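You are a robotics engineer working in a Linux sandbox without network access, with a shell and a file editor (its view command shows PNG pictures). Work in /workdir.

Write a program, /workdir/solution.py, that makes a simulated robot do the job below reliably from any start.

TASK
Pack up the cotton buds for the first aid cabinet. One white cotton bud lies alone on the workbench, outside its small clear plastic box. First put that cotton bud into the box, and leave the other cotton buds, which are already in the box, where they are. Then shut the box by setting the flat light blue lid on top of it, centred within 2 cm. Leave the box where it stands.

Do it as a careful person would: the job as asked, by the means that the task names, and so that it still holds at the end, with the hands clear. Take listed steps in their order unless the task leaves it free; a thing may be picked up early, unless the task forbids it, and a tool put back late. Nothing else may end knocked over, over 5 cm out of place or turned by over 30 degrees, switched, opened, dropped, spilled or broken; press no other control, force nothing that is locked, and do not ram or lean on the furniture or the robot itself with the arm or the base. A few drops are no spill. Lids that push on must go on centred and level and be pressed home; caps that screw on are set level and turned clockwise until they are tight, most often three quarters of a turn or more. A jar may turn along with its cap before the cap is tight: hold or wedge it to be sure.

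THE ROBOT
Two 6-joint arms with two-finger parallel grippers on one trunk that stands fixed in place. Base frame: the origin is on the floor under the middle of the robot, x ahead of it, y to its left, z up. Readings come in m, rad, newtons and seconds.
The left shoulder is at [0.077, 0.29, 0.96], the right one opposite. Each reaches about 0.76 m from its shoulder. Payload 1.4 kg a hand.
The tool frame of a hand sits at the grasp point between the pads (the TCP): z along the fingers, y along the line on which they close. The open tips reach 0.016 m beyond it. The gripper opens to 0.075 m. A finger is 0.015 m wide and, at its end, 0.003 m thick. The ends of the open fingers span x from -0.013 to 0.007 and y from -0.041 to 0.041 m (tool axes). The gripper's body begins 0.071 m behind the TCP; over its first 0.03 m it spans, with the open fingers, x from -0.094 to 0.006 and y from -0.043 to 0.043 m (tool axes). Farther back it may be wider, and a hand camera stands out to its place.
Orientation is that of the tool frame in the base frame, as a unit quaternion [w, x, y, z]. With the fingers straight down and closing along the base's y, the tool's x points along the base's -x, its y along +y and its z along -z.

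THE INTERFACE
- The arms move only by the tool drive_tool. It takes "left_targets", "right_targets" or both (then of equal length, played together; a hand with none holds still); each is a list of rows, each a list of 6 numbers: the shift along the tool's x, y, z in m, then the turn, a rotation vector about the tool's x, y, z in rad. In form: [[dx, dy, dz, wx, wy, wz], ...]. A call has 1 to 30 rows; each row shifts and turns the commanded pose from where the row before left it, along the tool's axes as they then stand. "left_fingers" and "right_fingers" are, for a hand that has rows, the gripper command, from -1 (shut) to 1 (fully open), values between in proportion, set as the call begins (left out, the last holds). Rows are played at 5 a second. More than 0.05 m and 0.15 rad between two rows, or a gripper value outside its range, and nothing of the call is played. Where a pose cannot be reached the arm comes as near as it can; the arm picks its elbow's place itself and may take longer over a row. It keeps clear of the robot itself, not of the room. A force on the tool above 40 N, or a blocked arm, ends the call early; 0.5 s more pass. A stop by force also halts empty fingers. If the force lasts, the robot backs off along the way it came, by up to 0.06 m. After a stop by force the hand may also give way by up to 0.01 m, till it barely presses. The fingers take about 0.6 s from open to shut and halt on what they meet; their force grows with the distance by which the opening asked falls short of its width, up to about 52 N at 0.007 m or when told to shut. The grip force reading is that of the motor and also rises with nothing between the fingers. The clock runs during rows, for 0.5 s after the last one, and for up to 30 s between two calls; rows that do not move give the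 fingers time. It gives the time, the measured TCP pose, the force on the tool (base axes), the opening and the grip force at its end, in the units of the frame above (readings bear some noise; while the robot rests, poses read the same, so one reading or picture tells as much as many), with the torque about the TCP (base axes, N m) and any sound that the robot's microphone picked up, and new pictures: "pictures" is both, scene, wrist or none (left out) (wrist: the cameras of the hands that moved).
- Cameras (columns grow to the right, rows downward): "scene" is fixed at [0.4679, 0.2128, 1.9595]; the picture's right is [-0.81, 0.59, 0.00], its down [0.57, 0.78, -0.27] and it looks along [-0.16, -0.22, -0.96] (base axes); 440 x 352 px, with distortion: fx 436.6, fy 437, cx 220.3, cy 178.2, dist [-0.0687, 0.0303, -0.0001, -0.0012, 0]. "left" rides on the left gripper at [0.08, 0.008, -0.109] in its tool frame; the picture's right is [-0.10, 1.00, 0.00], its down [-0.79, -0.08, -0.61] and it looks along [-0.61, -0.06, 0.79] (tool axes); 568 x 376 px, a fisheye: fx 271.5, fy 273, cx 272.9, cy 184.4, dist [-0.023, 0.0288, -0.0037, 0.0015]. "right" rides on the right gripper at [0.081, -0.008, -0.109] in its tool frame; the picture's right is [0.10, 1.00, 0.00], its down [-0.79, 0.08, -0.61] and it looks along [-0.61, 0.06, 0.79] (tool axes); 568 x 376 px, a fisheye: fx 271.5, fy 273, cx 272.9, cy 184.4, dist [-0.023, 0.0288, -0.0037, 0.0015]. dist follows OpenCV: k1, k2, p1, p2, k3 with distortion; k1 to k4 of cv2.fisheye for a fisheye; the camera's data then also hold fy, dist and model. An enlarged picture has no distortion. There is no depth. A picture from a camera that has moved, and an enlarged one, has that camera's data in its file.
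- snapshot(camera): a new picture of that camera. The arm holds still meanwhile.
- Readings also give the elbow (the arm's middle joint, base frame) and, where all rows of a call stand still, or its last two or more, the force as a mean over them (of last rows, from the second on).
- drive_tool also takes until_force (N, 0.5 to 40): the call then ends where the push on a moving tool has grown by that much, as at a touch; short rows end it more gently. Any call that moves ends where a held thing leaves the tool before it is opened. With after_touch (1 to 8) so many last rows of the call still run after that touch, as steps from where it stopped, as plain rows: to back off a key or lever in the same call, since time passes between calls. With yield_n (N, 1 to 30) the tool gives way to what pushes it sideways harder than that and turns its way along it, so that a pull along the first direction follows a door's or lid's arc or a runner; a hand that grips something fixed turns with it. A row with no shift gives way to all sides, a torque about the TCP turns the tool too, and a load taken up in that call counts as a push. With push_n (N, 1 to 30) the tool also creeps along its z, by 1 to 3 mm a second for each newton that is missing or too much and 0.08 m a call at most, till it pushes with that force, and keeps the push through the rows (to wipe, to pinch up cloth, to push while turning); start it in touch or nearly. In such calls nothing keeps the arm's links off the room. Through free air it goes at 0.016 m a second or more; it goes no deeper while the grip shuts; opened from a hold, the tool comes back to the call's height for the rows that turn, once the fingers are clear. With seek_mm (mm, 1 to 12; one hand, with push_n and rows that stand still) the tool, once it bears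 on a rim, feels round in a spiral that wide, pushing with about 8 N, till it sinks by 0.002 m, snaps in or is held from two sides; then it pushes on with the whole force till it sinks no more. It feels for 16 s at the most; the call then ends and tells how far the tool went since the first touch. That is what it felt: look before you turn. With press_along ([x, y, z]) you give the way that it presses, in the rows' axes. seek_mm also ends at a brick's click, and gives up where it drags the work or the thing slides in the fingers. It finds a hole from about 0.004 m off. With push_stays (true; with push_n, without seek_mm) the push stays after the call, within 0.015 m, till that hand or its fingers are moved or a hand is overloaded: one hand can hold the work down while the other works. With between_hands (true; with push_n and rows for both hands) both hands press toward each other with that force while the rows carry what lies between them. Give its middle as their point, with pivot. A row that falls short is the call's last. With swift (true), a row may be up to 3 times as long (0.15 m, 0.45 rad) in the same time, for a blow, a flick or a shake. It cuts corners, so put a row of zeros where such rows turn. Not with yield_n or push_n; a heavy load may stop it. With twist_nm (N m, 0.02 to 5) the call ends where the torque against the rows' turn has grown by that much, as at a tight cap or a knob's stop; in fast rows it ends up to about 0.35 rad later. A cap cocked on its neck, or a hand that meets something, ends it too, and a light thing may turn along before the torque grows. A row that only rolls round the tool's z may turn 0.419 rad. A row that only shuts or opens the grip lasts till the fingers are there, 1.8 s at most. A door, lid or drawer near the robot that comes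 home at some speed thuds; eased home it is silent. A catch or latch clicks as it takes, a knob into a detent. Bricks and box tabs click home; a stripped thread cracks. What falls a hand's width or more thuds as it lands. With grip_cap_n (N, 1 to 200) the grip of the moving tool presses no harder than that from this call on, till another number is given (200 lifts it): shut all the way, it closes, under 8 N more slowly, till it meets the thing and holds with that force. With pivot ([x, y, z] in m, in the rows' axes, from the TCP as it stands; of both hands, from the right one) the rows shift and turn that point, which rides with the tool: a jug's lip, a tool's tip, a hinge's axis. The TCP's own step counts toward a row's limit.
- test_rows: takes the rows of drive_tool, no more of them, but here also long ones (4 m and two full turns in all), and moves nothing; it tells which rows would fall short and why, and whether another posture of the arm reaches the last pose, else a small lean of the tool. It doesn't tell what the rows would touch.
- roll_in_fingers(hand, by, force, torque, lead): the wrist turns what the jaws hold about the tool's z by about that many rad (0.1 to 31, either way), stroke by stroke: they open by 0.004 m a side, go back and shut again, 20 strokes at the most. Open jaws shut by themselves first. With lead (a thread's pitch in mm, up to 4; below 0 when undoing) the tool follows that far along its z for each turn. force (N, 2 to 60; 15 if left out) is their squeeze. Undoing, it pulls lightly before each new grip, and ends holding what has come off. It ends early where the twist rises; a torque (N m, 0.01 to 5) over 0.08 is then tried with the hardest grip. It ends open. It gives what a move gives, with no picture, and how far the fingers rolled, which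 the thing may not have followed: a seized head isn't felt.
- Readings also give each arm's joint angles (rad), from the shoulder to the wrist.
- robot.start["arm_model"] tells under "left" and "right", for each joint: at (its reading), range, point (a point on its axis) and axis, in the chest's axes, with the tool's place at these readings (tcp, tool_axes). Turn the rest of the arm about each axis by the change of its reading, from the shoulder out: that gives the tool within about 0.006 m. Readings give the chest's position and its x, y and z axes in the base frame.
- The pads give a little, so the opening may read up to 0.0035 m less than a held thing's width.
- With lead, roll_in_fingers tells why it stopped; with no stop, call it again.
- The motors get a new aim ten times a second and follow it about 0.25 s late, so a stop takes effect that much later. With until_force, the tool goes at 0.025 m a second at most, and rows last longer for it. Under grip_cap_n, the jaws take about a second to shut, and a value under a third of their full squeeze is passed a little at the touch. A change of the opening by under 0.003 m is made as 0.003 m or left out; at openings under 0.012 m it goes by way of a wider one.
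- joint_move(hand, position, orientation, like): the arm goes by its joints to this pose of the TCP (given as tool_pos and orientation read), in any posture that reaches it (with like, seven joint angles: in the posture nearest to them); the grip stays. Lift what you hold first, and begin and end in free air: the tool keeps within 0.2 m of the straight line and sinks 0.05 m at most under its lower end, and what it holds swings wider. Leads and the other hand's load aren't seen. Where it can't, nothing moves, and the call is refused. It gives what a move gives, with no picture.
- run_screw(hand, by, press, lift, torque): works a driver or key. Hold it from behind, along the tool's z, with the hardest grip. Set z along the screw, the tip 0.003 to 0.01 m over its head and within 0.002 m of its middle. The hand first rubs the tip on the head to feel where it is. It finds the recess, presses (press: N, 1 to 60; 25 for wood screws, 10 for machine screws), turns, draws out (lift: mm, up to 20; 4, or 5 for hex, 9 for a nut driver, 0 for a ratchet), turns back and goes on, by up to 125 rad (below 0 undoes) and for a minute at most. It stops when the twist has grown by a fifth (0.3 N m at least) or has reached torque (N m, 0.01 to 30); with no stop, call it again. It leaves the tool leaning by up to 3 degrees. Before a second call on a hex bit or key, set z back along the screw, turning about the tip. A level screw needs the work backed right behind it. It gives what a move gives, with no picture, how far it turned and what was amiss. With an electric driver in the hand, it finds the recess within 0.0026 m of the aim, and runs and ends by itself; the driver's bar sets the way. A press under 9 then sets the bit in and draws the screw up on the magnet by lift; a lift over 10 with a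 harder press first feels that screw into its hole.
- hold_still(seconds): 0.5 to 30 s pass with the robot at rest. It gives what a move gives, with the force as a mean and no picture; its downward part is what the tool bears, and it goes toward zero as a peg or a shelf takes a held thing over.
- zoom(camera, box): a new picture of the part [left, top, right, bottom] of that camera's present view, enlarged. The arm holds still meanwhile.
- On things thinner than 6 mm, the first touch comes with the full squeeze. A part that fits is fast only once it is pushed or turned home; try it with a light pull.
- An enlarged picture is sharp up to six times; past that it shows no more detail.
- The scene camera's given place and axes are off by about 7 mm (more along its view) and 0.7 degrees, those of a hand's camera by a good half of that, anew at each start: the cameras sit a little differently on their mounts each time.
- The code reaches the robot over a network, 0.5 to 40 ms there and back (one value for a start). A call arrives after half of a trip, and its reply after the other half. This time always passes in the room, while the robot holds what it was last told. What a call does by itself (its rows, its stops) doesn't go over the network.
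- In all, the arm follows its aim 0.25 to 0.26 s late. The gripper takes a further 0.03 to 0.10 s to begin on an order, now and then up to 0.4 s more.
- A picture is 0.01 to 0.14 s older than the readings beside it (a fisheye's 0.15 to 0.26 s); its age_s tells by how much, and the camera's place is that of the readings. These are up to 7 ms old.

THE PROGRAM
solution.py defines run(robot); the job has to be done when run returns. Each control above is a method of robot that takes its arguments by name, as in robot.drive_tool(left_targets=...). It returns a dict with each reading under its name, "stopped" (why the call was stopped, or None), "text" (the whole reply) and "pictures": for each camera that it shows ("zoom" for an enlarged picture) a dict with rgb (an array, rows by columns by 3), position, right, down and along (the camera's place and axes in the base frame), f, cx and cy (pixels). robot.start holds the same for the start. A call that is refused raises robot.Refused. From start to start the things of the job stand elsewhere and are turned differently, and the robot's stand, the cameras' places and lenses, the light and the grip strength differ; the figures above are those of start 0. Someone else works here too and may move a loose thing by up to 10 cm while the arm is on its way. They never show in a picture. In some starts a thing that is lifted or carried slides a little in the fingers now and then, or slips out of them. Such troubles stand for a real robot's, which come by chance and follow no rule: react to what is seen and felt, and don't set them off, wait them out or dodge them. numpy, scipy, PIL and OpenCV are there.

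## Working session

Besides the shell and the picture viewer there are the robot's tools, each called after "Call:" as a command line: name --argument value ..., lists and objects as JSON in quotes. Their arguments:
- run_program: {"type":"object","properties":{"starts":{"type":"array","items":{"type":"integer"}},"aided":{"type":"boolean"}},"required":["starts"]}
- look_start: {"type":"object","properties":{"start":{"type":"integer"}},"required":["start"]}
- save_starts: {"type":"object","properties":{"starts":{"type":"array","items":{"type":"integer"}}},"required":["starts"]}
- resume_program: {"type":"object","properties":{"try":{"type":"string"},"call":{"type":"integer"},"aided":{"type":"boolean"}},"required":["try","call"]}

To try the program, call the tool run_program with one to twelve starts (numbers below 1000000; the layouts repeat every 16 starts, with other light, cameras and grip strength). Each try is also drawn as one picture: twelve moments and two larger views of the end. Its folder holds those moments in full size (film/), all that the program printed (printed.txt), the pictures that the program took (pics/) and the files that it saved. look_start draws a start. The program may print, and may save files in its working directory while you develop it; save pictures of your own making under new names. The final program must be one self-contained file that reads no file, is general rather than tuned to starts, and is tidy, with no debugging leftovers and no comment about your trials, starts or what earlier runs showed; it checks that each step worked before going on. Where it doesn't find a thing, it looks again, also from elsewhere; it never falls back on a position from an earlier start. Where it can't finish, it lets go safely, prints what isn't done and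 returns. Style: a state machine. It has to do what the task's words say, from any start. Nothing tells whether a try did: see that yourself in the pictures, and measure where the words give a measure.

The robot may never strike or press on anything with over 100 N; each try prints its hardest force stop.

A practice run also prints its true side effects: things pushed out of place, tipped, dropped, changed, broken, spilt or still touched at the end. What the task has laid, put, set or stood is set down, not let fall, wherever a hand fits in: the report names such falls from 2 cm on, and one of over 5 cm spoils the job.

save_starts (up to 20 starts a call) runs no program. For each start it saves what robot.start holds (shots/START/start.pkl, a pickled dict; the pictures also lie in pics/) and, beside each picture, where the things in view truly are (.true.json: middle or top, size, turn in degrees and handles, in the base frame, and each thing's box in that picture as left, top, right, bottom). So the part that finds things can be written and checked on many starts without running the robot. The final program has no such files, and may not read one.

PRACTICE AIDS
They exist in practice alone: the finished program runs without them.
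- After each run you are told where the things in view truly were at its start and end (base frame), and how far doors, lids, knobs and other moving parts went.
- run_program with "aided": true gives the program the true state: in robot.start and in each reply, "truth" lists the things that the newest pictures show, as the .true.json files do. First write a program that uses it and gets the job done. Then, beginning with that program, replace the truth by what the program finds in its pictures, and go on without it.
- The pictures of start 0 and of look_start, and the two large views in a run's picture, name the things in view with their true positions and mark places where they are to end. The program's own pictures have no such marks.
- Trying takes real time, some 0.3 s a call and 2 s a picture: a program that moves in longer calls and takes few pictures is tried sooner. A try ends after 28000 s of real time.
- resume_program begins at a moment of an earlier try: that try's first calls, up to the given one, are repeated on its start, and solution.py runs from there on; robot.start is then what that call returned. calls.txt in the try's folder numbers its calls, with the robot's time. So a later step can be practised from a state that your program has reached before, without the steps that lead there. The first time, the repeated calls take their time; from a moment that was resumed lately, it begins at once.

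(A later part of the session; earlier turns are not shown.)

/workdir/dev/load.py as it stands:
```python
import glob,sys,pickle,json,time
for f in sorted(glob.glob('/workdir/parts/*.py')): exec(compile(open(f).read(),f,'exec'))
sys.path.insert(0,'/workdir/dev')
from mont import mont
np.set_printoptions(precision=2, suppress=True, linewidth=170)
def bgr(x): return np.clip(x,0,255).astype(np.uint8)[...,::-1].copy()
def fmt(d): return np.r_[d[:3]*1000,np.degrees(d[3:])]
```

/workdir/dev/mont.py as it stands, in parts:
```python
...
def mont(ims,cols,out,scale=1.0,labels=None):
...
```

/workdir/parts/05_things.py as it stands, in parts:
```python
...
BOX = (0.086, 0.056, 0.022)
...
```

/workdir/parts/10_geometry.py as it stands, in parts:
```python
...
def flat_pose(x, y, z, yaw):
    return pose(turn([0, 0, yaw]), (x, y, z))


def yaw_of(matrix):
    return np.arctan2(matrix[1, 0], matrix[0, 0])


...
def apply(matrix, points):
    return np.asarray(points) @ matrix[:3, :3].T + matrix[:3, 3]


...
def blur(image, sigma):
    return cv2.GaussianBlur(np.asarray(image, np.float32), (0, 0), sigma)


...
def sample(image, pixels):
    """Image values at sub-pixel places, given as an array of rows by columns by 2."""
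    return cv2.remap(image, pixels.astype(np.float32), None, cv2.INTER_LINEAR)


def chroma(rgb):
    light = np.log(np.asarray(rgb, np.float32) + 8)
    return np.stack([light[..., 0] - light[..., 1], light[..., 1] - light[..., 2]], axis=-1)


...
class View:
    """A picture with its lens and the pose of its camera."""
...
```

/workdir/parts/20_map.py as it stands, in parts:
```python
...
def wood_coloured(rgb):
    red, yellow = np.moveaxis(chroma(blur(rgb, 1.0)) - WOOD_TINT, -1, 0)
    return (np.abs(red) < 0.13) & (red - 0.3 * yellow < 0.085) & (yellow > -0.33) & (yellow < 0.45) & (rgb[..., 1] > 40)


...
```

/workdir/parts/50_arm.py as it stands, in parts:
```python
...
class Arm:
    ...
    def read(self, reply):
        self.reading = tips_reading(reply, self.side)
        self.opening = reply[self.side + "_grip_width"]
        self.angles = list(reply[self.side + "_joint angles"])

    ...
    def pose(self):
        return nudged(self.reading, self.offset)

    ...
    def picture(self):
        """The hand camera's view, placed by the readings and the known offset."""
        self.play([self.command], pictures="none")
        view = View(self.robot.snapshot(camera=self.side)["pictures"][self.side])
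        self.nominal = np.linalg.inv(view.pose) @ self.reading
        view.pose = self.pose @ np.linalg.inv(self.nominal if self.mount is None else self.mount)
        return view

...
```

```bash
cd /workdir; ls dev; ls runs; cat runs/009*/out.txt; cat dev/mont.py; cat dev/old.py
```

```text
box.pkl
buds.pkl
build.sh
load.py
mont.py
old.py
pb2.py
probe_base.py
probe_lid.py
t1.py
t10.py
t11.pkl
t11.py
t12.py
t13.py
t14.py
t15.py
t16.py
t17.py
t2.py
t3.py
t4.py
t5.py
t6.py
t7.py
t8.py
t9.py
tail_dev.py
tail_log.py
002_start0
003_start12
003_start13
003_start27
003_start4
003_start7
003_start8
004_start6
006_start3
007_start0
008_start0
009_start0
[0 0s] == survey
[6 6s]   lid [454.92 -13.27 778.42  -0.     0.    -0.56] d [ -0.08  -5.27 -21.58  -0.     0.    -0.56] [1. 1. 1. 1.]
[15 6s]   h 0.7709204911762692 lid [454.92 -13.27 778.42  -0.     0.    -0.56] box [ 414.47 -127.53  770.92    0.      0.     89.37] row 42.2 boxed [21.1, 15.1, 9.0, -3.0, -9.0, -15.1, -21.1] loose [array([406.79,  93.46, 773.22,   0.  ,   0.  , -60.58])]
[15 6s] == decide
[15 6s] == pick_bud
[15 6s]   grip left yaw -61 -> -91 lean 25 slide 0 cpu 0.2
[15 6s]   way [0. 0. 0. 0. 0. 0.]
[19 13s]   tips True [-0.13 -0.48  2.29 -0.   -0.    0.  ]
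[21 14s]   look 0.77 off [-10.26  -3.36  -8.96   1.19  -0.03  -2.88] d [-10.26  -3.36  -8.96   1.19  -0.03  -2.88] z 74.0 w 0.0751
[21 14s]   white 0.91 2535 [ 1.21  0.03 -0.37]
[24 18s]   look 0.79 off [-10.17  -3.52  -9.88   1.09  -0.12  -2.96] d [ 0.09 -0.17 -0.92 -0.1  -0.09 -0.08] z 27.4 w 0.0244
[24 18s]   white 0.94 2535 [-0.13  0.    0.34]
[25 20s]   glide [  2.76  -2.61 -14.1   -0.34  -0.34   0.64] err [ 0.63  0.62  0.4   0.01  0.04 -0.05]
[26 22s]   glide [ -0.63  -0.62 -15.4   -0.01  -0.04   0.05] err [-0.22 -0.01  3.2  -0.11 -0.15 -0.03]
[28 23s]   look 0.74 off [-10.38  -3.91  -9.7    1.24   0.01  -3.06] d [-0.21 -0.39  0.19  0.16  0.13 -0.1 ] z 1.7 w 0.0244
[28 23s]   white 0.95 960 [-1.31  0.56  0.57]
[30 28s]   glide [ 0.    0.   38.12  0.    0.    0.  ] err [-0.73 -0.38 -1.72  0.07  0.12  0.04]
[32 29s]   look 0.77 off [-10.37  -3.53  -9.87   1.2    0.    -2.92] d [ 0.01  0.38 -0.18 -0.05 -0.01  0.13] z 38.2 w 0.0014
[32 29s]   white 0.98 960 [-0.9  -0.27 -0.04]
[32 29s] == lay_bud
[32 29s]   way [  0. 100.   0.   0.   0.   0.]
[35 34s]   look 0.79 off [-11.09  -3.88 -12.37   1.42  -0.39  -2.89] d [-0.72 -0.35 -2.5   0.22 -0.39  0.03] z 42.9 w 0.0014
[35 34s]   white 0.91 5915 [-0.8   0.13 -0.13]
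[36 36s]   glide [ -3.08   0.59 -14.91   0.44   0.81  -0.32] err [ 0.07 -0.35 -1.09  0.11  0.28  0.09]
[38 37s]   look 0.82 off [-12.81  -4.77 -12.97   1.24  -0.5   -3.15] d [-1.72 -0.88 -0.6  -0.18 -0.11 -0.25] z 26.1 w 0.0014
[39 39s]   glide [  2.15   1.63 -16.81   0.07  -0.18   0.17] err [-2.18 -0.37  1.81  0.15 -0.07 -0.11]
[40 40s]   glide [ 2.18  0.37 -1.81 -0.15  0.07  0.11] err [ 1.73 -1.72  2.41 -0.43 -0.46 -0.11]
[41 41s]   glide [-1.73  1.72 -2.41  0.43  0.46  0.11] err [-0.06  1.48  2.01  0.32  0.19  0.33]
[42 43s]   glide [ 0.06 -1.48 -2.01 -0.32 -0.19 -0.33] err [ 0.61  0.23  2.51  0.15 -0.03  0.04]
[43 44s]   glide [-0.61 -0.23 -2.51 -0.15  0.03 -0.04] err [ 0.12 -0.31  2.81 -0.   -0.06 -0.12]
[45 45s]   look 0.82 off [-12.74  -4.83 -12.82   1.37  -0.51  -3.01] d [ 0.06 -0.07  0.15  0.13 -0.01  0.14] z 12.3 w 0.0014
[45 45s]   white 0.97 960 [ 0.22 -0.05  0.26]
[46 47s] == survey
[47 49s]   way [0. 0. 0. 0. 0. 0.]
[51 54s]   lid [454.92 -13.28 778.39   0.     0.    -0.55] d [-0.08 -2.28 -7.53  0.    0.   -0.55] [1. 1. 1. 1.]
[60 54s]   h 0.7709204911762692 lid [454.92 -13.28 778.39   0.     0.    -0.55] box [ 413.07 -129.4   770.92    0.      0.     89.91] row 45.7 boxed [22.8, 1.8, -4.7, -10.8, -16.8, -22.8, 12.6, 17.6] loose []
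[60 54s] == decide
[60 54s] == pick_lid
[60 54s]   grip left yaw -1 -> -90 lean 35 slide 0 cpu 0.2
[60 54s]   way [0. 0. 0. 0. 0. 0.]
[63 61s]   look 0.74 off [-14.3   -2.35 -10.94   1.9    0.9   -3.  ] d [-1.56  2.48  1.89  0.53  1.41  0.01] z 87.7 w 0.0751
[63 61s]   lid [454.63 -13.28 778.26   0.02  -0.07  -0.72] d [-0.29 -0.   -0.13  0.02 -0.07 -0.17] [1. 1. 1. 1.]
[66 64s]   look 0.73 off [-15.35  -4.52 -11.8    2.01   0.75  -3.31] d [-1.05 -2.17 -0.86  0.1  -0.15 -0.31] z 31.5 w 0.0751
[66 64s]   lid [455.07 -13.27 778.06   0.05  -0.13  -0.63] d [ 0.44  0.01 -0.2   0.03 -0.06  0.08] [1. 1. 1. 1.]
[67 66s]   glide [  1.77   4.72 -17.91   0.19   0.1    0.1 ] err [-0.86 -0.28  1.51 -0.05 -0.14 -0.18]
[68 68s]   glide [  0.86   0.28 -14.51   0.05   0.14   0.18] err [-2.03  0.07  1.7   0.15  0.1   0.  ]
[71 71s]   look 0.79 off [-14.38  -2.93 -11.83   2.06   0.91  -3.07] d [ 0.98  1.58 -0.03  0.05  0.16  0.24] z 4.6 w 0.0592
[71 71s]   lid [455.08 -13.92 778.22  -0.04  -0.17  -0.71] d [-0.95 -0.33  0.19 -0.15 -0.19 -0.32] [0.8  1.   0.73 1.  ]
[71 71s]   lid-goal [-115.54   41.83  -16.2     0.1    -0.16   89.38]
[72 74s]   glide [ 0.    0.   35.38  0.    0.    0.  ] err [-0.47  0.37 -3.19  0.26  0.25 -0.04]
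[74 75s]   look 0.77 off [-14.73  -3.02 -11.99   2.01   0.87  -3.02] d [-0.35 -0.08 -0.16 -0.05 -0.04  0.04] z 36.7 w 0.0592
[74 75s]   lid [454.05 -13.48 810.5    0.3   -0.04  -0.58] d [-0.32  0.07  0.15  0.12 -0.08  0.13] [0.67 0.87 0.7  1.  ]
[74 75s]   lid-goal [-115.99   40.79   16.08    0.27    0.2    89.52]
[74 75s] == carry_lid
[74 75s]   way [ 0. 50.  0.  0.  0.  0.]
[75 79s] == set_lid
[77 80s]   look 0.74 off [-11.51  -4.11 -12.85   1.46  -1.05  -2.49] d [ 3.22 -1.1  -0.86 -0.54 -1.92  0.53] z 43.5 w 0.0592
[77 80s]   lid [ 418.8  -128.86  816.99    1.18   -2.24  -88.69] d [-0.17 -0.56 -0.18  0.14  0.1   0.01] [0.43 0.   0.37 1.  ]
[77 80s]   lid-goal [-0.55  5.73 22.57  2.19 -0.68  1.39]
[77 80s]   white 0.76 3308 [1.27 0.07 0.33]
[78 84s]   glide [-3.46  2.85 -4.67 -4.52  9.76 -1.21] err [ 1.02 -0.27 -2.57  0.06 -0.11  0.26]
[79 85s]   glide [-1.02  0.27  2.57 -0.06  0.11 -0.26] err [ 0.32  0.51 -1.15 -0.05  0.19 -0.09]
[81 86s]   look 0.62 off [-12.97  -5.86 -13.58   1.02  -1.24  -2.69] d [-1.46 -1.75 -0.73 -0.44 -0.19 -0.2 ] z 36.9 w 0.0592
[81 86s]   lid [ 414.57 -126.76  810.33  -10.66    1.59  -89.88] d [-0.01  0.25 -0.07 -0.19  0.13 -0.01] [0.5  0.43 0.73 1.  ]
[81 86s]   lid-goal [-1.36  1.58 15.91 -7.81 -5.76 -0.35]
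[82 88s]   glide [ 1.26  0.99  1.94  0.69 -0.15  0.31] err [ 0.79 -0.08  2.92 -0.23  0.02  0.05]
[83 89s]   glide [-0.79  0.08 -2.92  0.23 -0.02 -0.05] err [-0.31 -0.18 -0.81  0.13  0.01  0.03]
[85 90s]   look 0.64 off [-12.4   -5.27 -13.55   1.11  -0.98  -2.64] d [0.57 0.59 0.02 0.09 0.26 0.05] z 37.8 w 0.0592
[85 90s]   lid [ 416.21 -124.91  811.29   -9.97    2.37  -89.52] d [ 0.03  0.29  0.07  0.04 -0.03 -0.08] [0.63 0.5  0.83 1.  ]
[85 90s]   lid-goal [-3.21  3.23 16.87 -7.87 -4.83  0.03]
[86 92s]   glide [-0.39 -0.9  -6.49 -0.27 -0.23 -0.  ] err [ 0.29 -0.39 -0.3  -0.07 -0.1   0.05]
[88 92s]   look 0.63 off [-11.67  -5.2  -13.51   0.99  -1.2   -2.46] d [ 0.73  0.07  0.05 -0.12 -0.22  0.18] z 31.1 w 0.0592
[88 92s]   lid [ 416.9  -126.26  804.82   -7.13    4.11  -89.55] d [-0.   -0.16  0.19  3.38 -0.14 -0.33] [1.   0.27 0.9  1.  ]
[88 92s]   lid-goal [-1.85  3.92 10.4  -7.17 -1.91  0.08]
[89 94s]   glide [-3.7  -2.29 -0.93 -3.18  0.46  0.11] err [ 0.67  1.33  0.81 -0.04 -0.13  0.06]
[91 95s]   look 0.61 off [-11.63  -5.45 -13.42   1.12  -1.27  -2.44] d [ 0.04 -0.25  0.09  0.13 -0.07  0.02] z 30.9 w 0.0592
[91 95s]   lid [ 413.96 -127.21  804.49   -9.97    1.77  -89.49] d [ 0.04  0.02 -0.   -0.2   0.06  0.  ] [1.   0.43 0.97 1.  ]
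[91 95s]   lid-goal [-0.91  0.98 10.06 -7.49 -5.21  0.07]
[92 98s]   glide [-1.91 -1.97 -9.69  5.24 -7.47 -0.07] err [ 0.22  0.21  2.35 -0.56  0.12 -0.1 ]
[94 98s]   look 0.72 off [-11.79  -5.15 -13.24   1.29  -1.04  -2.61] d [-0.16  0.29  0.18  0.17  0.23 -0.18] z 24.6 w 0.0592
[94 98s]   lid [ 411.99 -128.78  798.54   -1.19   -0.88  -89.98] d [-0.13  0.73  0.21 -0.93 -0.    0.01] [0.93 0.17 0.63 1.  ]
[94 98s]   lid-goal [ 0.65 -1.    4.12 -0.2  -1.32 -0.22]
[95 100s]   glide [ 1.02  0.72 15.38  1.32 -0.19  0.22] err [-0.86  1.27 -2.37  0.14  0.34  0.08]
[95 100s] == set_lid
[97 101s]   look 0.71 off [-12.71  -5.14 -13.38   1.4   -0.77  -2.83] d [-0.93  0.01 -0.13  0.1   0.27 -0.22] z 37.7 w 0.0592
[97 101s]   lid [ 411.44 -128.59  811.42   -0.11    0.97  -90.  ] d [ 0.2  -1.74 -0.27  0.29  0.08 -0.1 ] [0.43 0.03 0.37 1.  ]
[97 101s]   lid-goal [ 0.46 -1.55 17.   -0.69  0.54 -0.24]
[97 101s]   white 0.72 3137 [ 2.51  4.73 -0.57]
[98 104s]   glide [-0.09  5.58  0.92 -5.61  6.97 -0.26] err [-2.37  2.32 -5.65  0.39  0.5  -0.01]
[99 106s]   glide [ 2.37 -2.32  5.65 -0.39 -0.5   0.01] err [ 0.87  1.22 -0.24  0.02 -0.    0.04]
[100 107s]   glide [-0.87 -1.22  0.24 -0.02  0.   -0.04] err [ 0.72 -1.46  1.18 -0.33 -0.23 -0.12]
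[101 108s]   glide [-0.72  1.46 -1.18  0.33  0.23  0.12] err [-2.33  2.65 -2.77  0.55  0.4   0.19]
[102 110s]   glide [ 2.33 -2.65  2.77 -0.55 -0.4  -0.19] err [ 0.52 -0.02 -0.73 -0.13 -0.15  0.1 ]
[104 110s]   look 0.59 off [-12.32  -5.8  -13.51   1.04  -1.24  -2.55] d [ 0.4  -0.66 -0.14 -0.36 -0.47  0.28] z 37.8 w 0.0592
[104 110s]   lid [ 412.32 -122.71  811.32  -10.12    0.74  -89.57] d [-0.15  0.78 -0.19 -0.36 -0.09  0.27] [0.57 0.27 0.83 1.  ]
[104 110s]   lid-goal [-2.94  4.05 16.9  -6.9  -5.99  0.56]
[105 112s]   glide [-0.68  0.02  0.94  0.86  0.71 -0.65] err [ 1.01 -0.15  3.92 -0.25 -0.22  0.33]
[106 114s]   glide [-1.01  0.15 -3.92  0.25  0.22 -0.33] err [ 0.34 -0.18  1.21  0.   -0.03  0.16]
[108 114s]   look 0.56 off [-11.88  -5.45 -13.56   1.14  -1.24  -2.46] d [ 0.44  0.36 -0.05  0.1  -0.    0.08] z 39.9 w 0.0592
[108 114s]   lid [ 412.52 -122.33  813.37   -9.83    1.98  -89.77] d [-0.06  0.23  0.02 -0.01 -0.08  0.11] [0.53 0.2  0.8  1.  ]
[108 114s]   lid-goal [-3.33  4.25 18.95 -7.51 -5.02  0.36]
[109 116s]   glide [-0.84 -0.41 -8.58 -0.09  0.11 -0.36] err [-0.25  0.01 -1.4   0.05  0.11  0.02]
[111 117s]   look 0.68 off [-11.86  -5.33 -13.79   1.06  -1.33  -2.42] d [ 0.02  0.12 -0.23 -0.07 -0.09  0.04] z 29.7 w 0.0592
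[111 117s]   lid [ 411.59 -122.67  803.32  -10.07    2.19  -90.3 ] d [ 0.13  0.04  0.07  0.07  0.11 -0.25] [1.   0.53 0.93 1.  ]
[111 117s]   lid-goal [-2.98  3.33  8.9  -7.78 -5.04 -0.18]
[112 119s]   glide [-3.71 -3.85  0.47 -0.04 -0.13  0.19] err [ 1.05  0.8  -2.76 -0.1   0.04  0.02]
[114 120s]   look 0.69 off [-11.85  -5.63 -13.88   0.99  -1.34  -2.33] d [ 0.01 -0.3  -0.09 -0.07 -0.01  0.09] z 27.8 w 0.0592
[114 120s]   lid [ 408.13 -126.73  801.39   -9.97    2.06  -90.24] d [ 0.01  0.04  0.06  0.13 -0.06 -0.05] [1.   0.5  0.93 1.  ]
[114 120s]   lid-goal [ 1.1  -0.12  6.97 -7.64 -5.05 -0.12]
[115 123s]   glide [-1.41 -0.54 -6.6   5.01 -7.67  0.12] err [ 0.12  1.36  1.14 -0.04  0.01 -0.16]
[117 123s]   look 0.74 off [-12.34  -5.73 -13.3    1.32  -1.12  -2.55] d [-0.5  -0.11  0.58  0.32  0.22 -0.22] z 22.7 w 0.0592
[117 123s]   lid [ 405.52 -127.12  796.3    -0.02    0.45  -90.7 ] d [ 0.03 -0.54 -0.15 -0.01  0.07  0.01] [0.97 0.1  0.77 0.97]
[117 123s]   lid-goal [ 1.5  -2.72  1.88 -0.3   0.28 -0.36]
[121 128s]   look 0.67 off [-11.78  -4.83 -13.89   1.43  -0.98  -2.58] d [ 0.56  0.9  -0.59  0.11  0.14 -0.03] z 40.5 w 0.0751
[121 128s]   lid [ 405.62 -126.64  794.05   -0.06   -0.09  -90.74] d [ 0.1   0.48 -2.25 -0.37 -0.31 -0.04] [0.5  0.67 0.63 1.  ]
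[121 128s] == survey
[122 130s]   way [0. 0. 0. 0. 0. 0.]
[126 135s]   lid [ 405.82 -125.97  795.38   -0.      0.     89.06] d [-0.18  2.03  9.46 -0.    0.   -0.94] [1. 1. 1. 1.]
[126 135s]   lid [ 405.73 -126.46  793.67    0.21    0.81   89.01] d [-0.09 -0.49 -1.71 -0.38  0.66 -0.05] [1. 1. 1. 1.]
[134 135s]   h 0.7709204911762692 lid [ 405.73 -126.46  793.67    0.21    0.81   89.01] box None row 0.0 boxed [] loose []
[134 135s] == decide
[134 135s] == report
import sys,cv2,numpy as np
def mont(ims,cols,out,scale=1.0,labels=None):
    ims=[cv2.imread(i) if isinstance(i,str) else i for i in ims]
    ims=[cv2.cvtColor(i,cv2.COLOR_GRAY2BGR) if i.ndim==2 else i for i in ims]
    if scale!=1: ims=[cv2.resize(i,None,fx=scale,fy=scale,interpolation=cv2.INTER_CUBIC if scale>1 else cv2.INTER_AREA) for i in ims]
    h=max(i.shape[0] for i in ims);w=max(i.shape[1] for i in ims)
    rows=(len(ims)+cols-1)//cols
    M=np.zeros((rows*h,cols*w,3),np.uint8)
    for k,i in enumerate(ims):
        y,x=(k//cols)*h,(k%cols)*w
        M[y:y+i.shape[0],x:x+i.shape[1]]=i
        if labels: cv2.putText(M,str(labels[k]),(x+4,y+14),0,0.45,(0,0,255),1)
    cv2.imwrite(out,M)
if __name__=='__main__':
    mont(sys.argv[4:],int(sys.argv[2]),sys.argv[1],float(sys.argv[3]),[s.split('/')[-1][:-4] for s in sys.argv[4:]])
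def old(s):
    L=pickle.load(open(f'runs/003_start{s}/log.pkl','rb'));D=dict(L)
    P=lambda r:list(r['pictures'].values())[0]
    wide=View(P(D['scene']));V=lambda r:View(P(r),wide.gains)
    l=find_lid(wide,0.8,0.25);z=V(D['zlid'])
    l,sh=fit_lid([z],l,np.array([.02,.02,.05,1e-5,1e-5,.1]),(20,6,3))
    views=[V(r) for t,r in L if t in('scene','tile')]
    return L,D,V,P,l,sh,views,BenchMap(views,l[2,3]-LID[2])
```

```bash
cd /workdir; cat > /tmp/v.py <<'E'
exec(open('dev/load.py').read())
D=pickle.load(open('dev/box.pkl','rb'))
def mk(d):
    v=View.__new__(View); v.__dict__.update(d); return v
ims=[]
for s,(box,a,b,c) in D.items():
    a,b,c=mk(a),mk(b),mk(c)
    print(s,a.size,a.focal,c.size,c.focal, c.pose[:3,3], box[:3,3])
    ims+= [cv2.resize(bgr(a.rgb),(440,352)),cv2.resize(bgr(c.rgb),(440,352))]
rows=[np.hstack(ims[i:i+4]) for i in range(0,len(ims),4)]
cv2.imwrite('/tmp/m.png',np.vstack(rows))
E
python /tmp/v.py
```

```text
12 [440 351] [2535.7 2535.7] [568 568] [695.2 695.2] [0.46 0.06 0.9 ] [ 0.44 -0.07  0.78]
7 [440 351] [2429.3 2429.3] [568 568] [695.2 695.2] [ 0.4  -0.01  0.91] [ 0.39 -0.13  0.79]
4 [440 351] [2167.9 2167.9] [568 568] [695.2 695.2] [0.44 0.05 0.89] [ 0.43 -0.08  0.77]
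13 [440 351] [2585.5 2585.5] [568 568] [695.2 695.2] [0.44 0.01 0.88] [ 0.42 -0.12  0.77]
27 [440 351] [2271.5 2271.5] [568 568] [695.2 695.2] [0.44 0.02 0.89] [ 0.43 -0.11  0.78]Traceback (most recent call last):
  File "/tmp/v.py", line 11, in <module>
    cv2.imwrite('/tmp/m.png',np.vstack(rows))
                             ~~~~~~~~~^^^^^^
    return _nx.concatenate(arrs, 0, dtype=dtype, casting=casting)
           ~~~~~~~~~~~~~~~^^^^^^^^^^^^^^^^^^^^^^^^^^^^^^^^^^^^^^^
ValueError: all the input array dimensions except for the concatenation axis must match exactly, but along dimension 1, the array at index 0 has size 1760 and the array at index 2 has size 880
```

```bash
cd /workdir; sed -i 's/^rows=.*/mont(ims,4,"\/tmp\/m.png")/; /cv2.imwrite/d' /tmp/v.py; python /tmp/v.py >/dev/null
```

```text
(no output)
```

View /tmp/m.png

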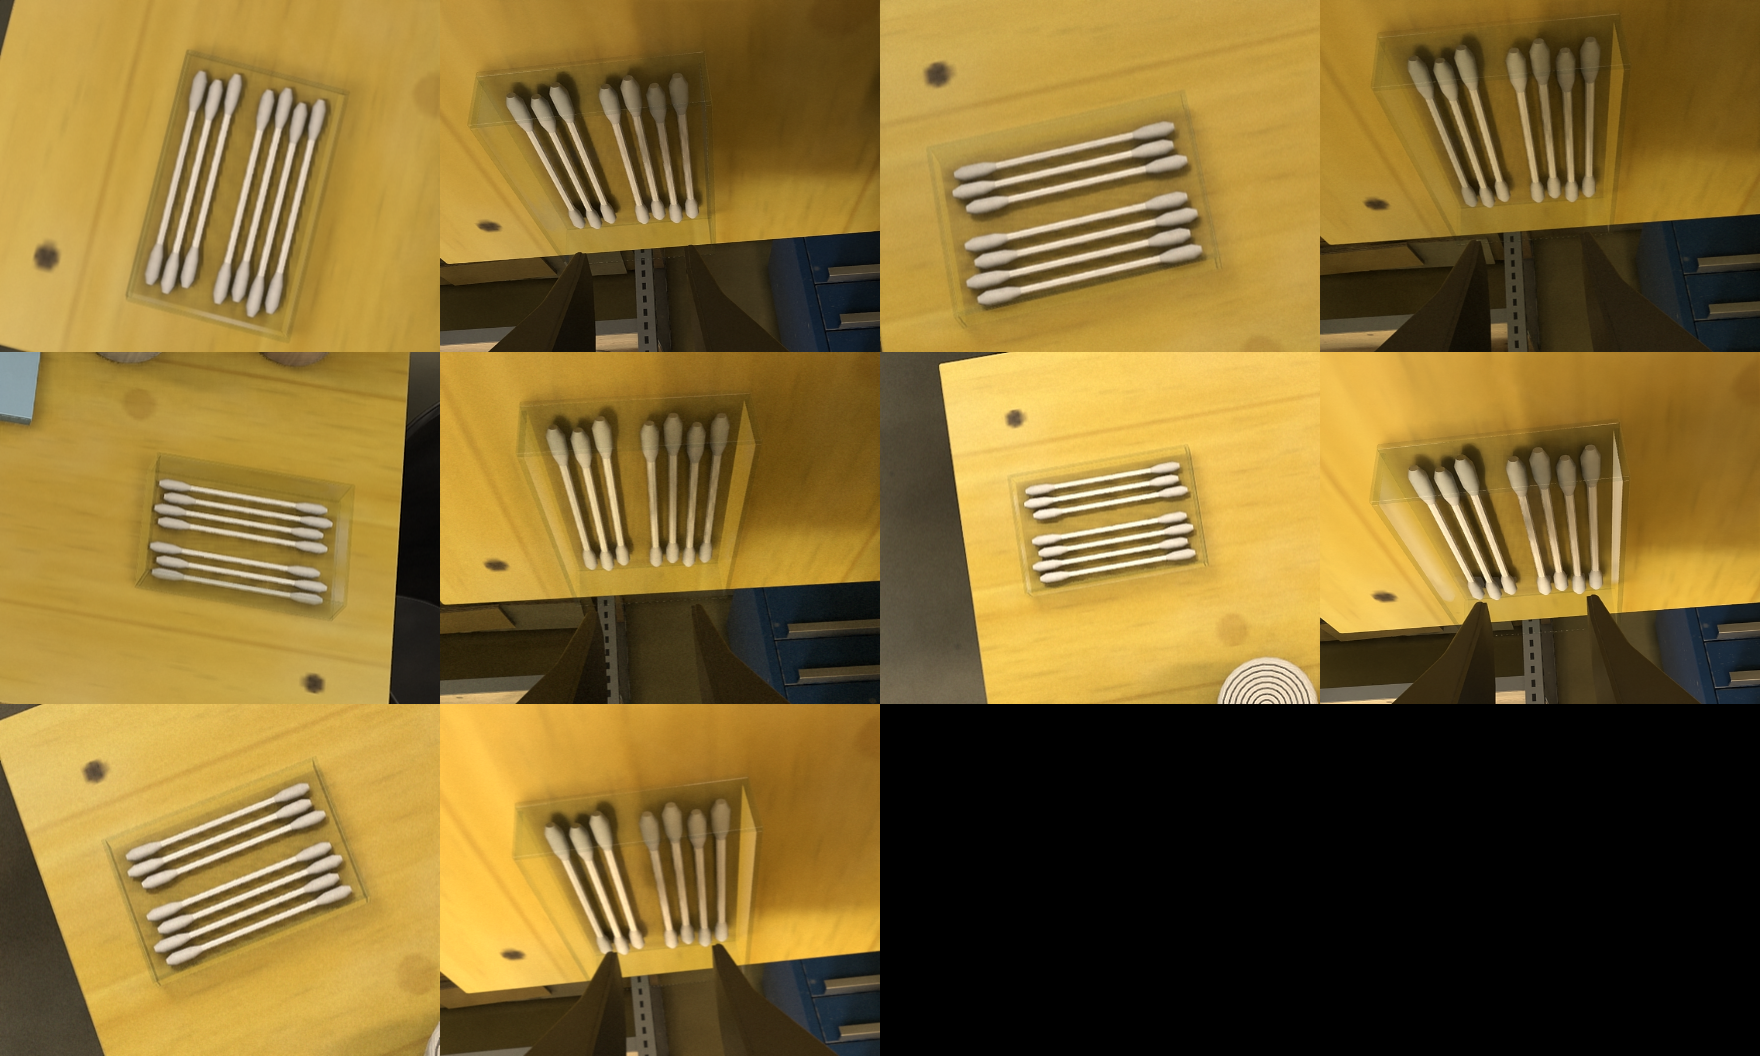

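```bash
cd /workdir; cat > dev/rim.py <<'E'
def fit_box(view, box, reach, swing):
    """Slides the box by up to reach and turns it by up to swing till its faintly darker outline fits the picture.

    Returns the box and how plain its ends and its sides are."""
    red = np.log(view.rgb[..., 0] + 8)
    wood = wood_coloured(view.rgb).astype(np.float32)
    eye = apply(np.linalg.inv(box), view.pose[:3, 3])
    offsets = np.arange(-reach - 0.0012, reach + 0.0012, 0.0002)
    best = (-np.inf,)
    for yaw in np.arange(-swing, swing + 1e-6, 0.006):
        frame, profiles = box @ flat_pose(0, 0, 0, yaw), np.zeros((2, len(offsets)))
        for axis, side, level in itertools.product((0, 1), (-1, 1), (0, BOX[2])):
            if level == 0 and side * eye[axis] < BOX[axis] / 2 + 0.02:
                continue
            points = np.full((60, len(offsets), 3), level, float)
            points[..., axis] = side * BOX[axis] / 2 + offsets
            points[..., 1 - axis] = np.linspace(-0.46, 0.46, 60)[:, None] * BOX[1 - axis]
            pixels = view.pixels(apply(frame, points))
            rise = side * ndimage.gaussian_filter1d(sample(red, pixels), 1.8, axis=1, order=1)
            plain = ndimage.minimum_filter1d(sample(wood, pixels), 9, axis=1) > 0.9
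            profiles[axis] += np.mean(np.tanh(ndimage.uniform_filter1d(rise * plain, 5, axis=0) / 0.008), axis=0)
        scores = profiles[:, 6:-6].max(axis=1)
        if scores.sum() > best[0]:
            best = scores.sum(), frame @ pose(position=(*offsets[6:-6][profiles[:, 6:-6].argmax(axis=1)], 0)), scores, profiles
    return best[1:]
E
cat > /tmp/v.py <<'E'
exec(open('dev/load.py').read()); exec(open('dev/rim.py').read())
D=pickle.load(open('dev/box.pkl','rb'))
def mk(d):
    v=View.__new__(View); v.__dict__.update(d); return v
import matplotlib; matplotlib.use('Agg'); import matplotlib.pyplot as plt
fig,ax=plt.subplots(5,3,figsize=(15,11))
for i,(s,(box,a,b,c)) in enumerate(D.items()):
    for j,(n,v) in enumerate(zip(('scene','hand','hzoom'),(a,b,c))):
        v=mk(v);t=time.time()
        f,sc,pr=fit_box(v,box,0.008,0.06)
        d=np.linalg.inv(box)@f
        print(s,n,d[:2,3]*1e3,'%.2f'%np.degrees(yaw_of(d)),sc,'%.2fs'%(time.time()-t))
        ax[i,j].plot(np.arange(pr.shape[1])*0.2-9.2,pr.T);ax[i,j].set_title(f'{s} {n}');ax[i,j].grid()
plt.tight_layout();plt.savefig('/tmp/m.png',dpi=80)
E
python /tmp/v.py
```

```text
Traceback (most recent call last):
  File "/tmp/v.py", line 5, in <module>
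    import matplotlib; matplotlib.use('Agg'); import matplotlib.pyplot as plt
    ^^^^^^^^^^^^^^^^^
ModuleNotFoundError: No module named 'matplotlib'
```

View /tmp/m.png

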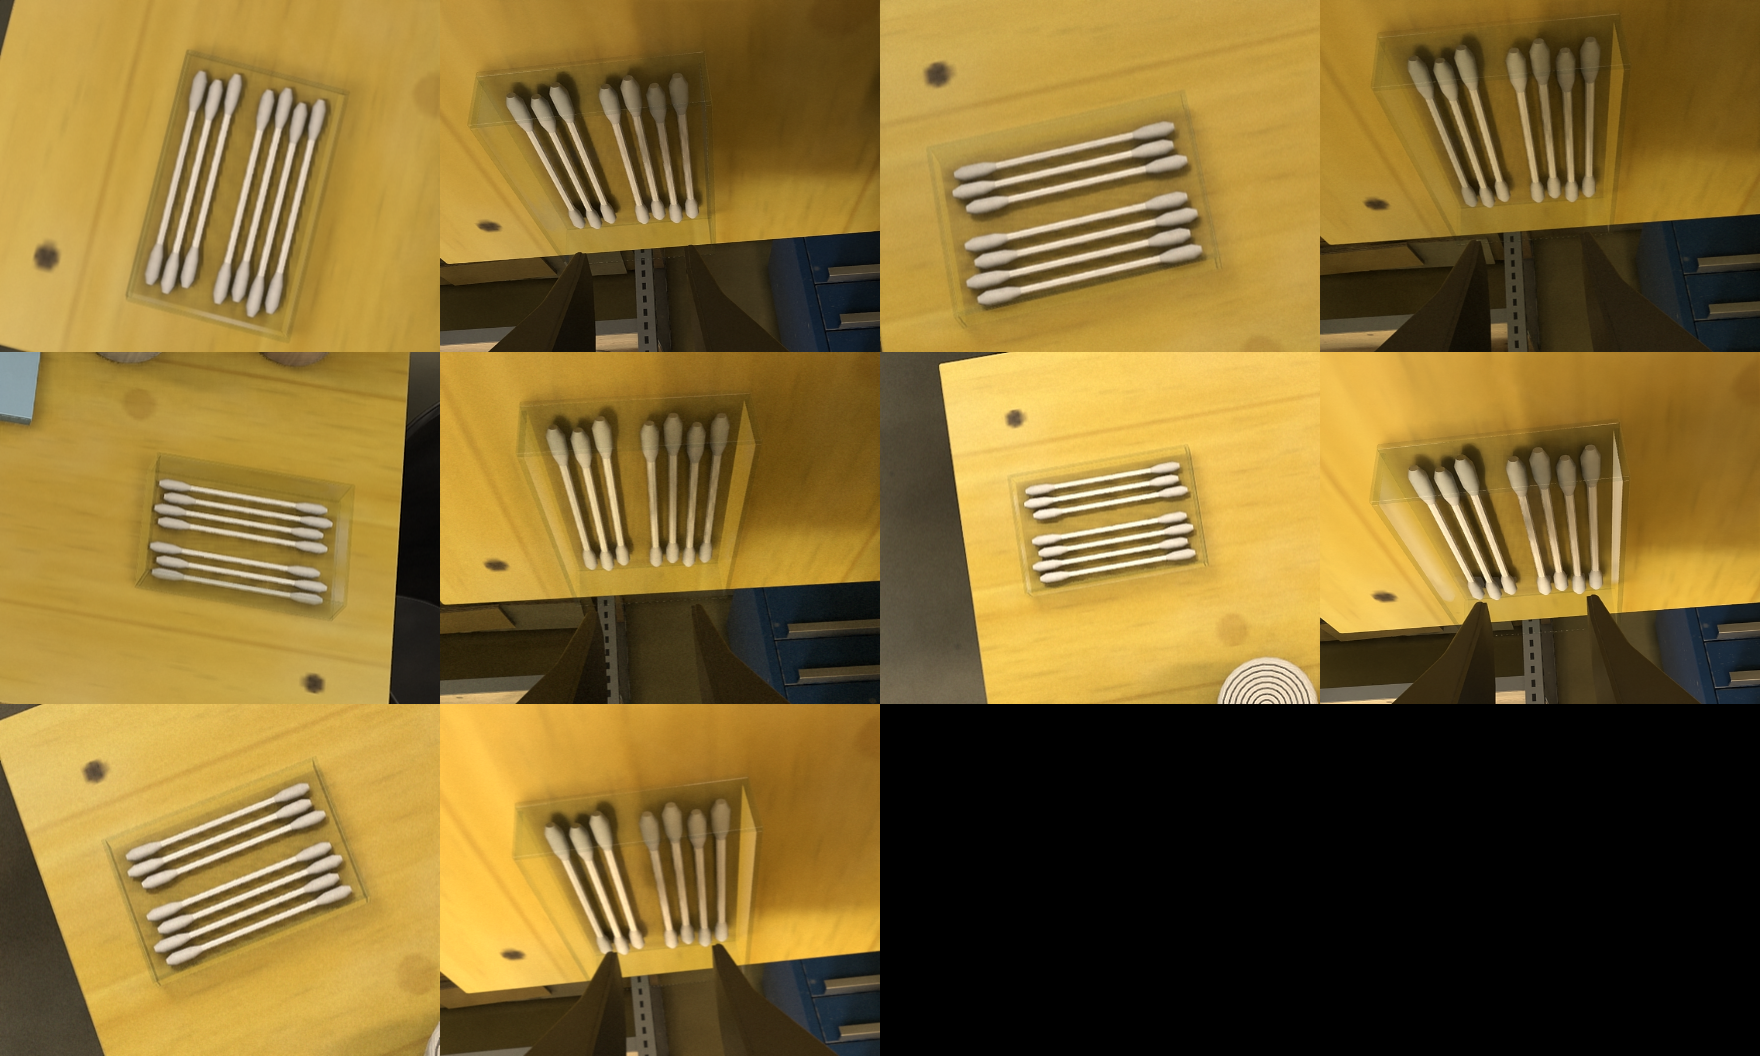

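```bash
cd /workdir; cat >> dev/load.py <<'E'
def plot(ys,title='',lo=None,hi=None,w=400,h=190,xs=None):
    ys=np.atleast_2d(ys); lo=ys.min() if lo is None else lo; hi=ys.max() if hi is None else hi
    im=np.full((h,w,3),255,np.uint8); Y=lambda y:(h-5-(np.asarray(y)-lo)/(hi-lo)*(h-10))
    cv2.line(im,(0,int(Y(0))),(w,int(Y(0))),(200,200,200)); cv2.line(im,(w//2,0),(w//2,h),(200,200,200))
    for y,c in zip(ys,[(200,0,0),(0,0,220),(0,150,0),(0,150,200),(150,0,150),(0,0,0)]):
        cv2.polylines(im,[np.int32(np.c_[np.linspace(0,w,len(y)),Y(y)])],False,c,1,cv2.LINE_AA)
    cv2.putText(im,title,(4,14),0,0.45,(0,0,0),1); cv2.rectangle(im,(0,0),(w-1,h-1),(0,0,0)); return im
def mk(d):
    v=View.__new__(View); v.__dict__.update(d); return v
E
cat > /tmp/v.py <<'E'
exec(open('dev/load.py').read()); exec(open('dev/rim.py').read())
D=pickle.load(open('dev/box.pkl','rb'))
ims=[]
for i,(s,(box,a,b,c)) in enumerate(D.items()):
    for j,(n,v) in enumerate(zip(('scene','hand','hzoom'),(a,b,c))):
        v=mk(v);t=time.time()
        f,sc,pr=fit_box(v,box,0.008,0.06)
        d=np.linalg.inv(box)@f
        print(s,n,d[:2,3]*1e3,'%.2f'%np.degrees(yaw_of(d)),sc,'%.2fs'%(time.time()-t))
        ims.append(plot(pr,f'{s} {n}',-2,3))
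mont(ims,3,'/tmp/m.png')
E
python /tmp/v.py
```

```text
12 scene [ 0.2 -0.4] -0.00 [1.94 2.8 ] 0.04s
12 hand [ 0.  -0.4] -0.00 [0.92 1.8 ] 0.05s
12 hzoom [ 0.  -0.4] 0.34 [1.06 1.87] 0.05s
7 scene [ 0.2 -0.4] 0.34 [1.84 1.91] 0.04s
7 hand [ 0.4 -0.2] 0.34 [0.91 1.4 ] 0.04s
7 hzoom [ 0.6  -0.19] 0.69 [1.13 1.5 ] 0.05s
4 scene [-0.2 -0. ] 0.34 [1.45 2.01] 0.05s
4 hand [-3.2  0. ] -0.00 [0.98 1.34] 0.04s
4 hzoom [-4.6  0. ] -0.00 [1.13 1.56] 0.05s
13 scene [0.4 0.6] -0.00 [2.75 1.95] 0.05s
13 hand [ 0.  -0.6] -0.00 [0.99 1.85] 0.04s
13 hzoom [ 0.  -0.6] 0.34 [1.33 1.97] 0.05s
27 scene [-0.01  1.4 ] 0.34 [1.97 1.65] 0.04s
27 hand [-4.8  -0.37] -0.34 [0.87 1.27] 0.04s
27 hzoom [ 1.   -0.19] 0.34 [1.1  1.56] 0.05s
```

View /tmp/m.png

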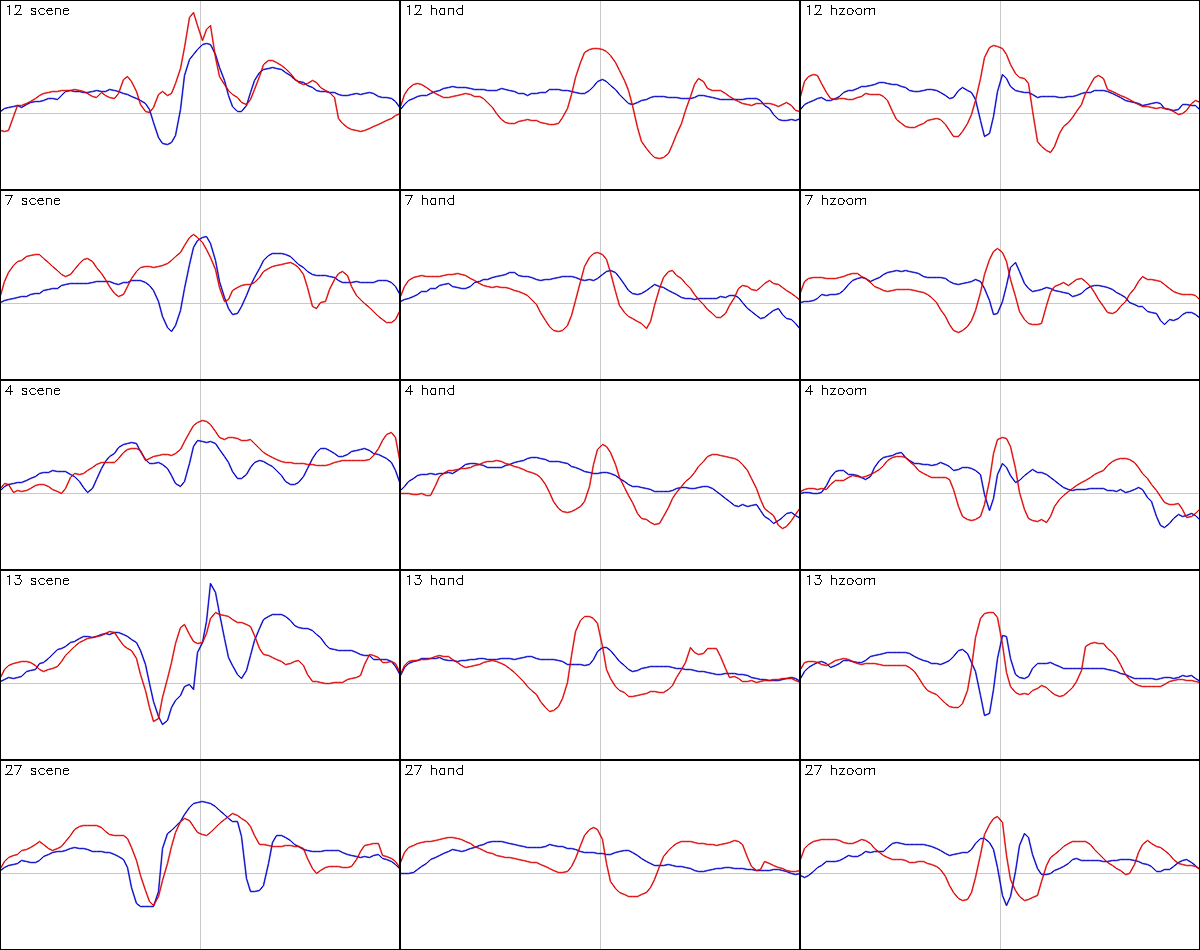

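```bash
cd /workdir; cat > dev/rim.py <<'E'
def fit_box(view, box, reach, swing):
    red = np.log(view.rgb[..., 0] + 8)
    wood = ((chroma(blur(view.rgb, 1.0))[..., 1] > 0.4) & (view.rgb[..., 1] > 30)).astype(np.float32)
    eye = apply(np.linalg.inv(box), view.pose[:3, 3])
    offsets = np.arange(-reach - 0.0012, reach + 0.0012, 0.0002)
    best = (-np.inf,)
    for yaw in np.arange(-swing, swing + 1e-6, 0.006):
        frame, profiles = box @ flat_pose(0, 0, 0, yaw), np.zeros((2, len(offsets)))
        each=[]
        for axis, side, level in itertools.product((0, 1), (-1, 1), (0, BOX[2])):
            if level == 0 and side * eye[axis] < BOX[axis] / 2 + 0.02:
                continue
            points = np.full((60, len(offsets), 3), level, float)
            points[..., axis] = side * BOX[axis] / 2 + offsets
            points[..., 1 - axis] = np.linspace(-0.46, 0.46, 60)[:, None] * BOX[1 - axis]
            pixels = view.pixels(apply(frame, points))
            rise = side * ndimage.gaussian_filter1d(sample(red, pixels), 1.8, axis=1, order=1)
            plain = ndimage.minimum_filter1d(sample(wood, pixels), 9, axis=1) > 0.9
            rise = ndimage.uniform_filter1d(rise * plain, 7, axis=0)
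            rise -= ndimage.median_filter(rise, (1, 31), mode='nearest')
            p = np.mean(np.tanh(rise / 0.012)*plain, axis=0)
            profiles[axis] += p
            each.append((axis,side,level,p))
        scores = profiles[:, 6:-6].max(axis=1)
        if scores.sum() > best[0]:
            best = scores.sum(), frame @ pose(position=(*offsets[6:-6][profiles[:, 6:-6].argmax(axis=1)], 0)), scores, profiles, each
    return best[1:]
E
cat > /tmp/v.py <<'E'
exec(open('dev/load.py').read()); exec(open('dev/rim.py').read())
D=pickle.load(open('dev/box.pkl','rb'))
ims=[]
for i,(s,(box,a,b,c)) in enumerate(D.items()):
    for j,(n,v) in enumerate(zip(('scene','hand','hzoom'),(a,b,c))):
        v=mk(v);t=time.time()
        f,sc,pr,each=fit_box(v,box,0.008,0.06)
        d=np.linalg.inv(box)@f
        print(s,n,d[:2,3]*1e3,'%.2f'%np.degrees(yaw_of(d)),sc,'%.2fs'%(time.time()-t))
        if j!=1:
          for ax in (0,1): ims.append(plot([pr[ax]]+[e[3] for e in each if e[0]==ax],f'{s} {n} '+' '.join('%d%s'%(e[1],'t' if e[2] else 'b') for e in each if e[0]==ax),-2,2.5,w=350))
mont(ims,4,'/tmp/m.png')
E
python /tmp/v.py
```

```text
12 scene [ 0.2 -0.4] -0.00 [1.61 2.11] 0.21s
12 hand [ 0.2 -0.4] -0.00 [0.38 1.62] 0.20s
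12 hzoom [ 0.2 -0.4] 0.34 [0.76 1.75] 0.23s
7 scene [ 0.2 -0.4] -0.00 [1.37 1.5 ] 0.21s
7 hand [-1.4 -0.2] -0.00 [0.27 1.54] 0.22s
7 hzoom [-1.2  -0.41] 0.34 [0.47 1.85] 0.22s
4 scene [0.2 0.2] -0.00 [1.12 1.54] 0.23s
4 hand [-8.  0.] -0.00 [0.3  1.33] 0.21s
4 hzoom [-1.4  -0.01] 0.34 [0.7  1.65] 0.24s
13 scene [0.4 1.4] -0.00 [2.26 1.45] 0.25s
13 hand [ 0.2 -0.6] -0.00 [0.48 1.72] 0.21s
13 hzoom [ 0.2 -0.6] 0.34 [0.94 1.91] 0.22s
27 scene [0.  1.6] -0.00 [1.76 1.26] 0.21s
27 hand [-5.2 -0.6] -0.00 [0.25 0.88] 0.21s
27 hzoom [-0.8 -0.4] -0.00 [0.66 1.7 ] 0.22s
```

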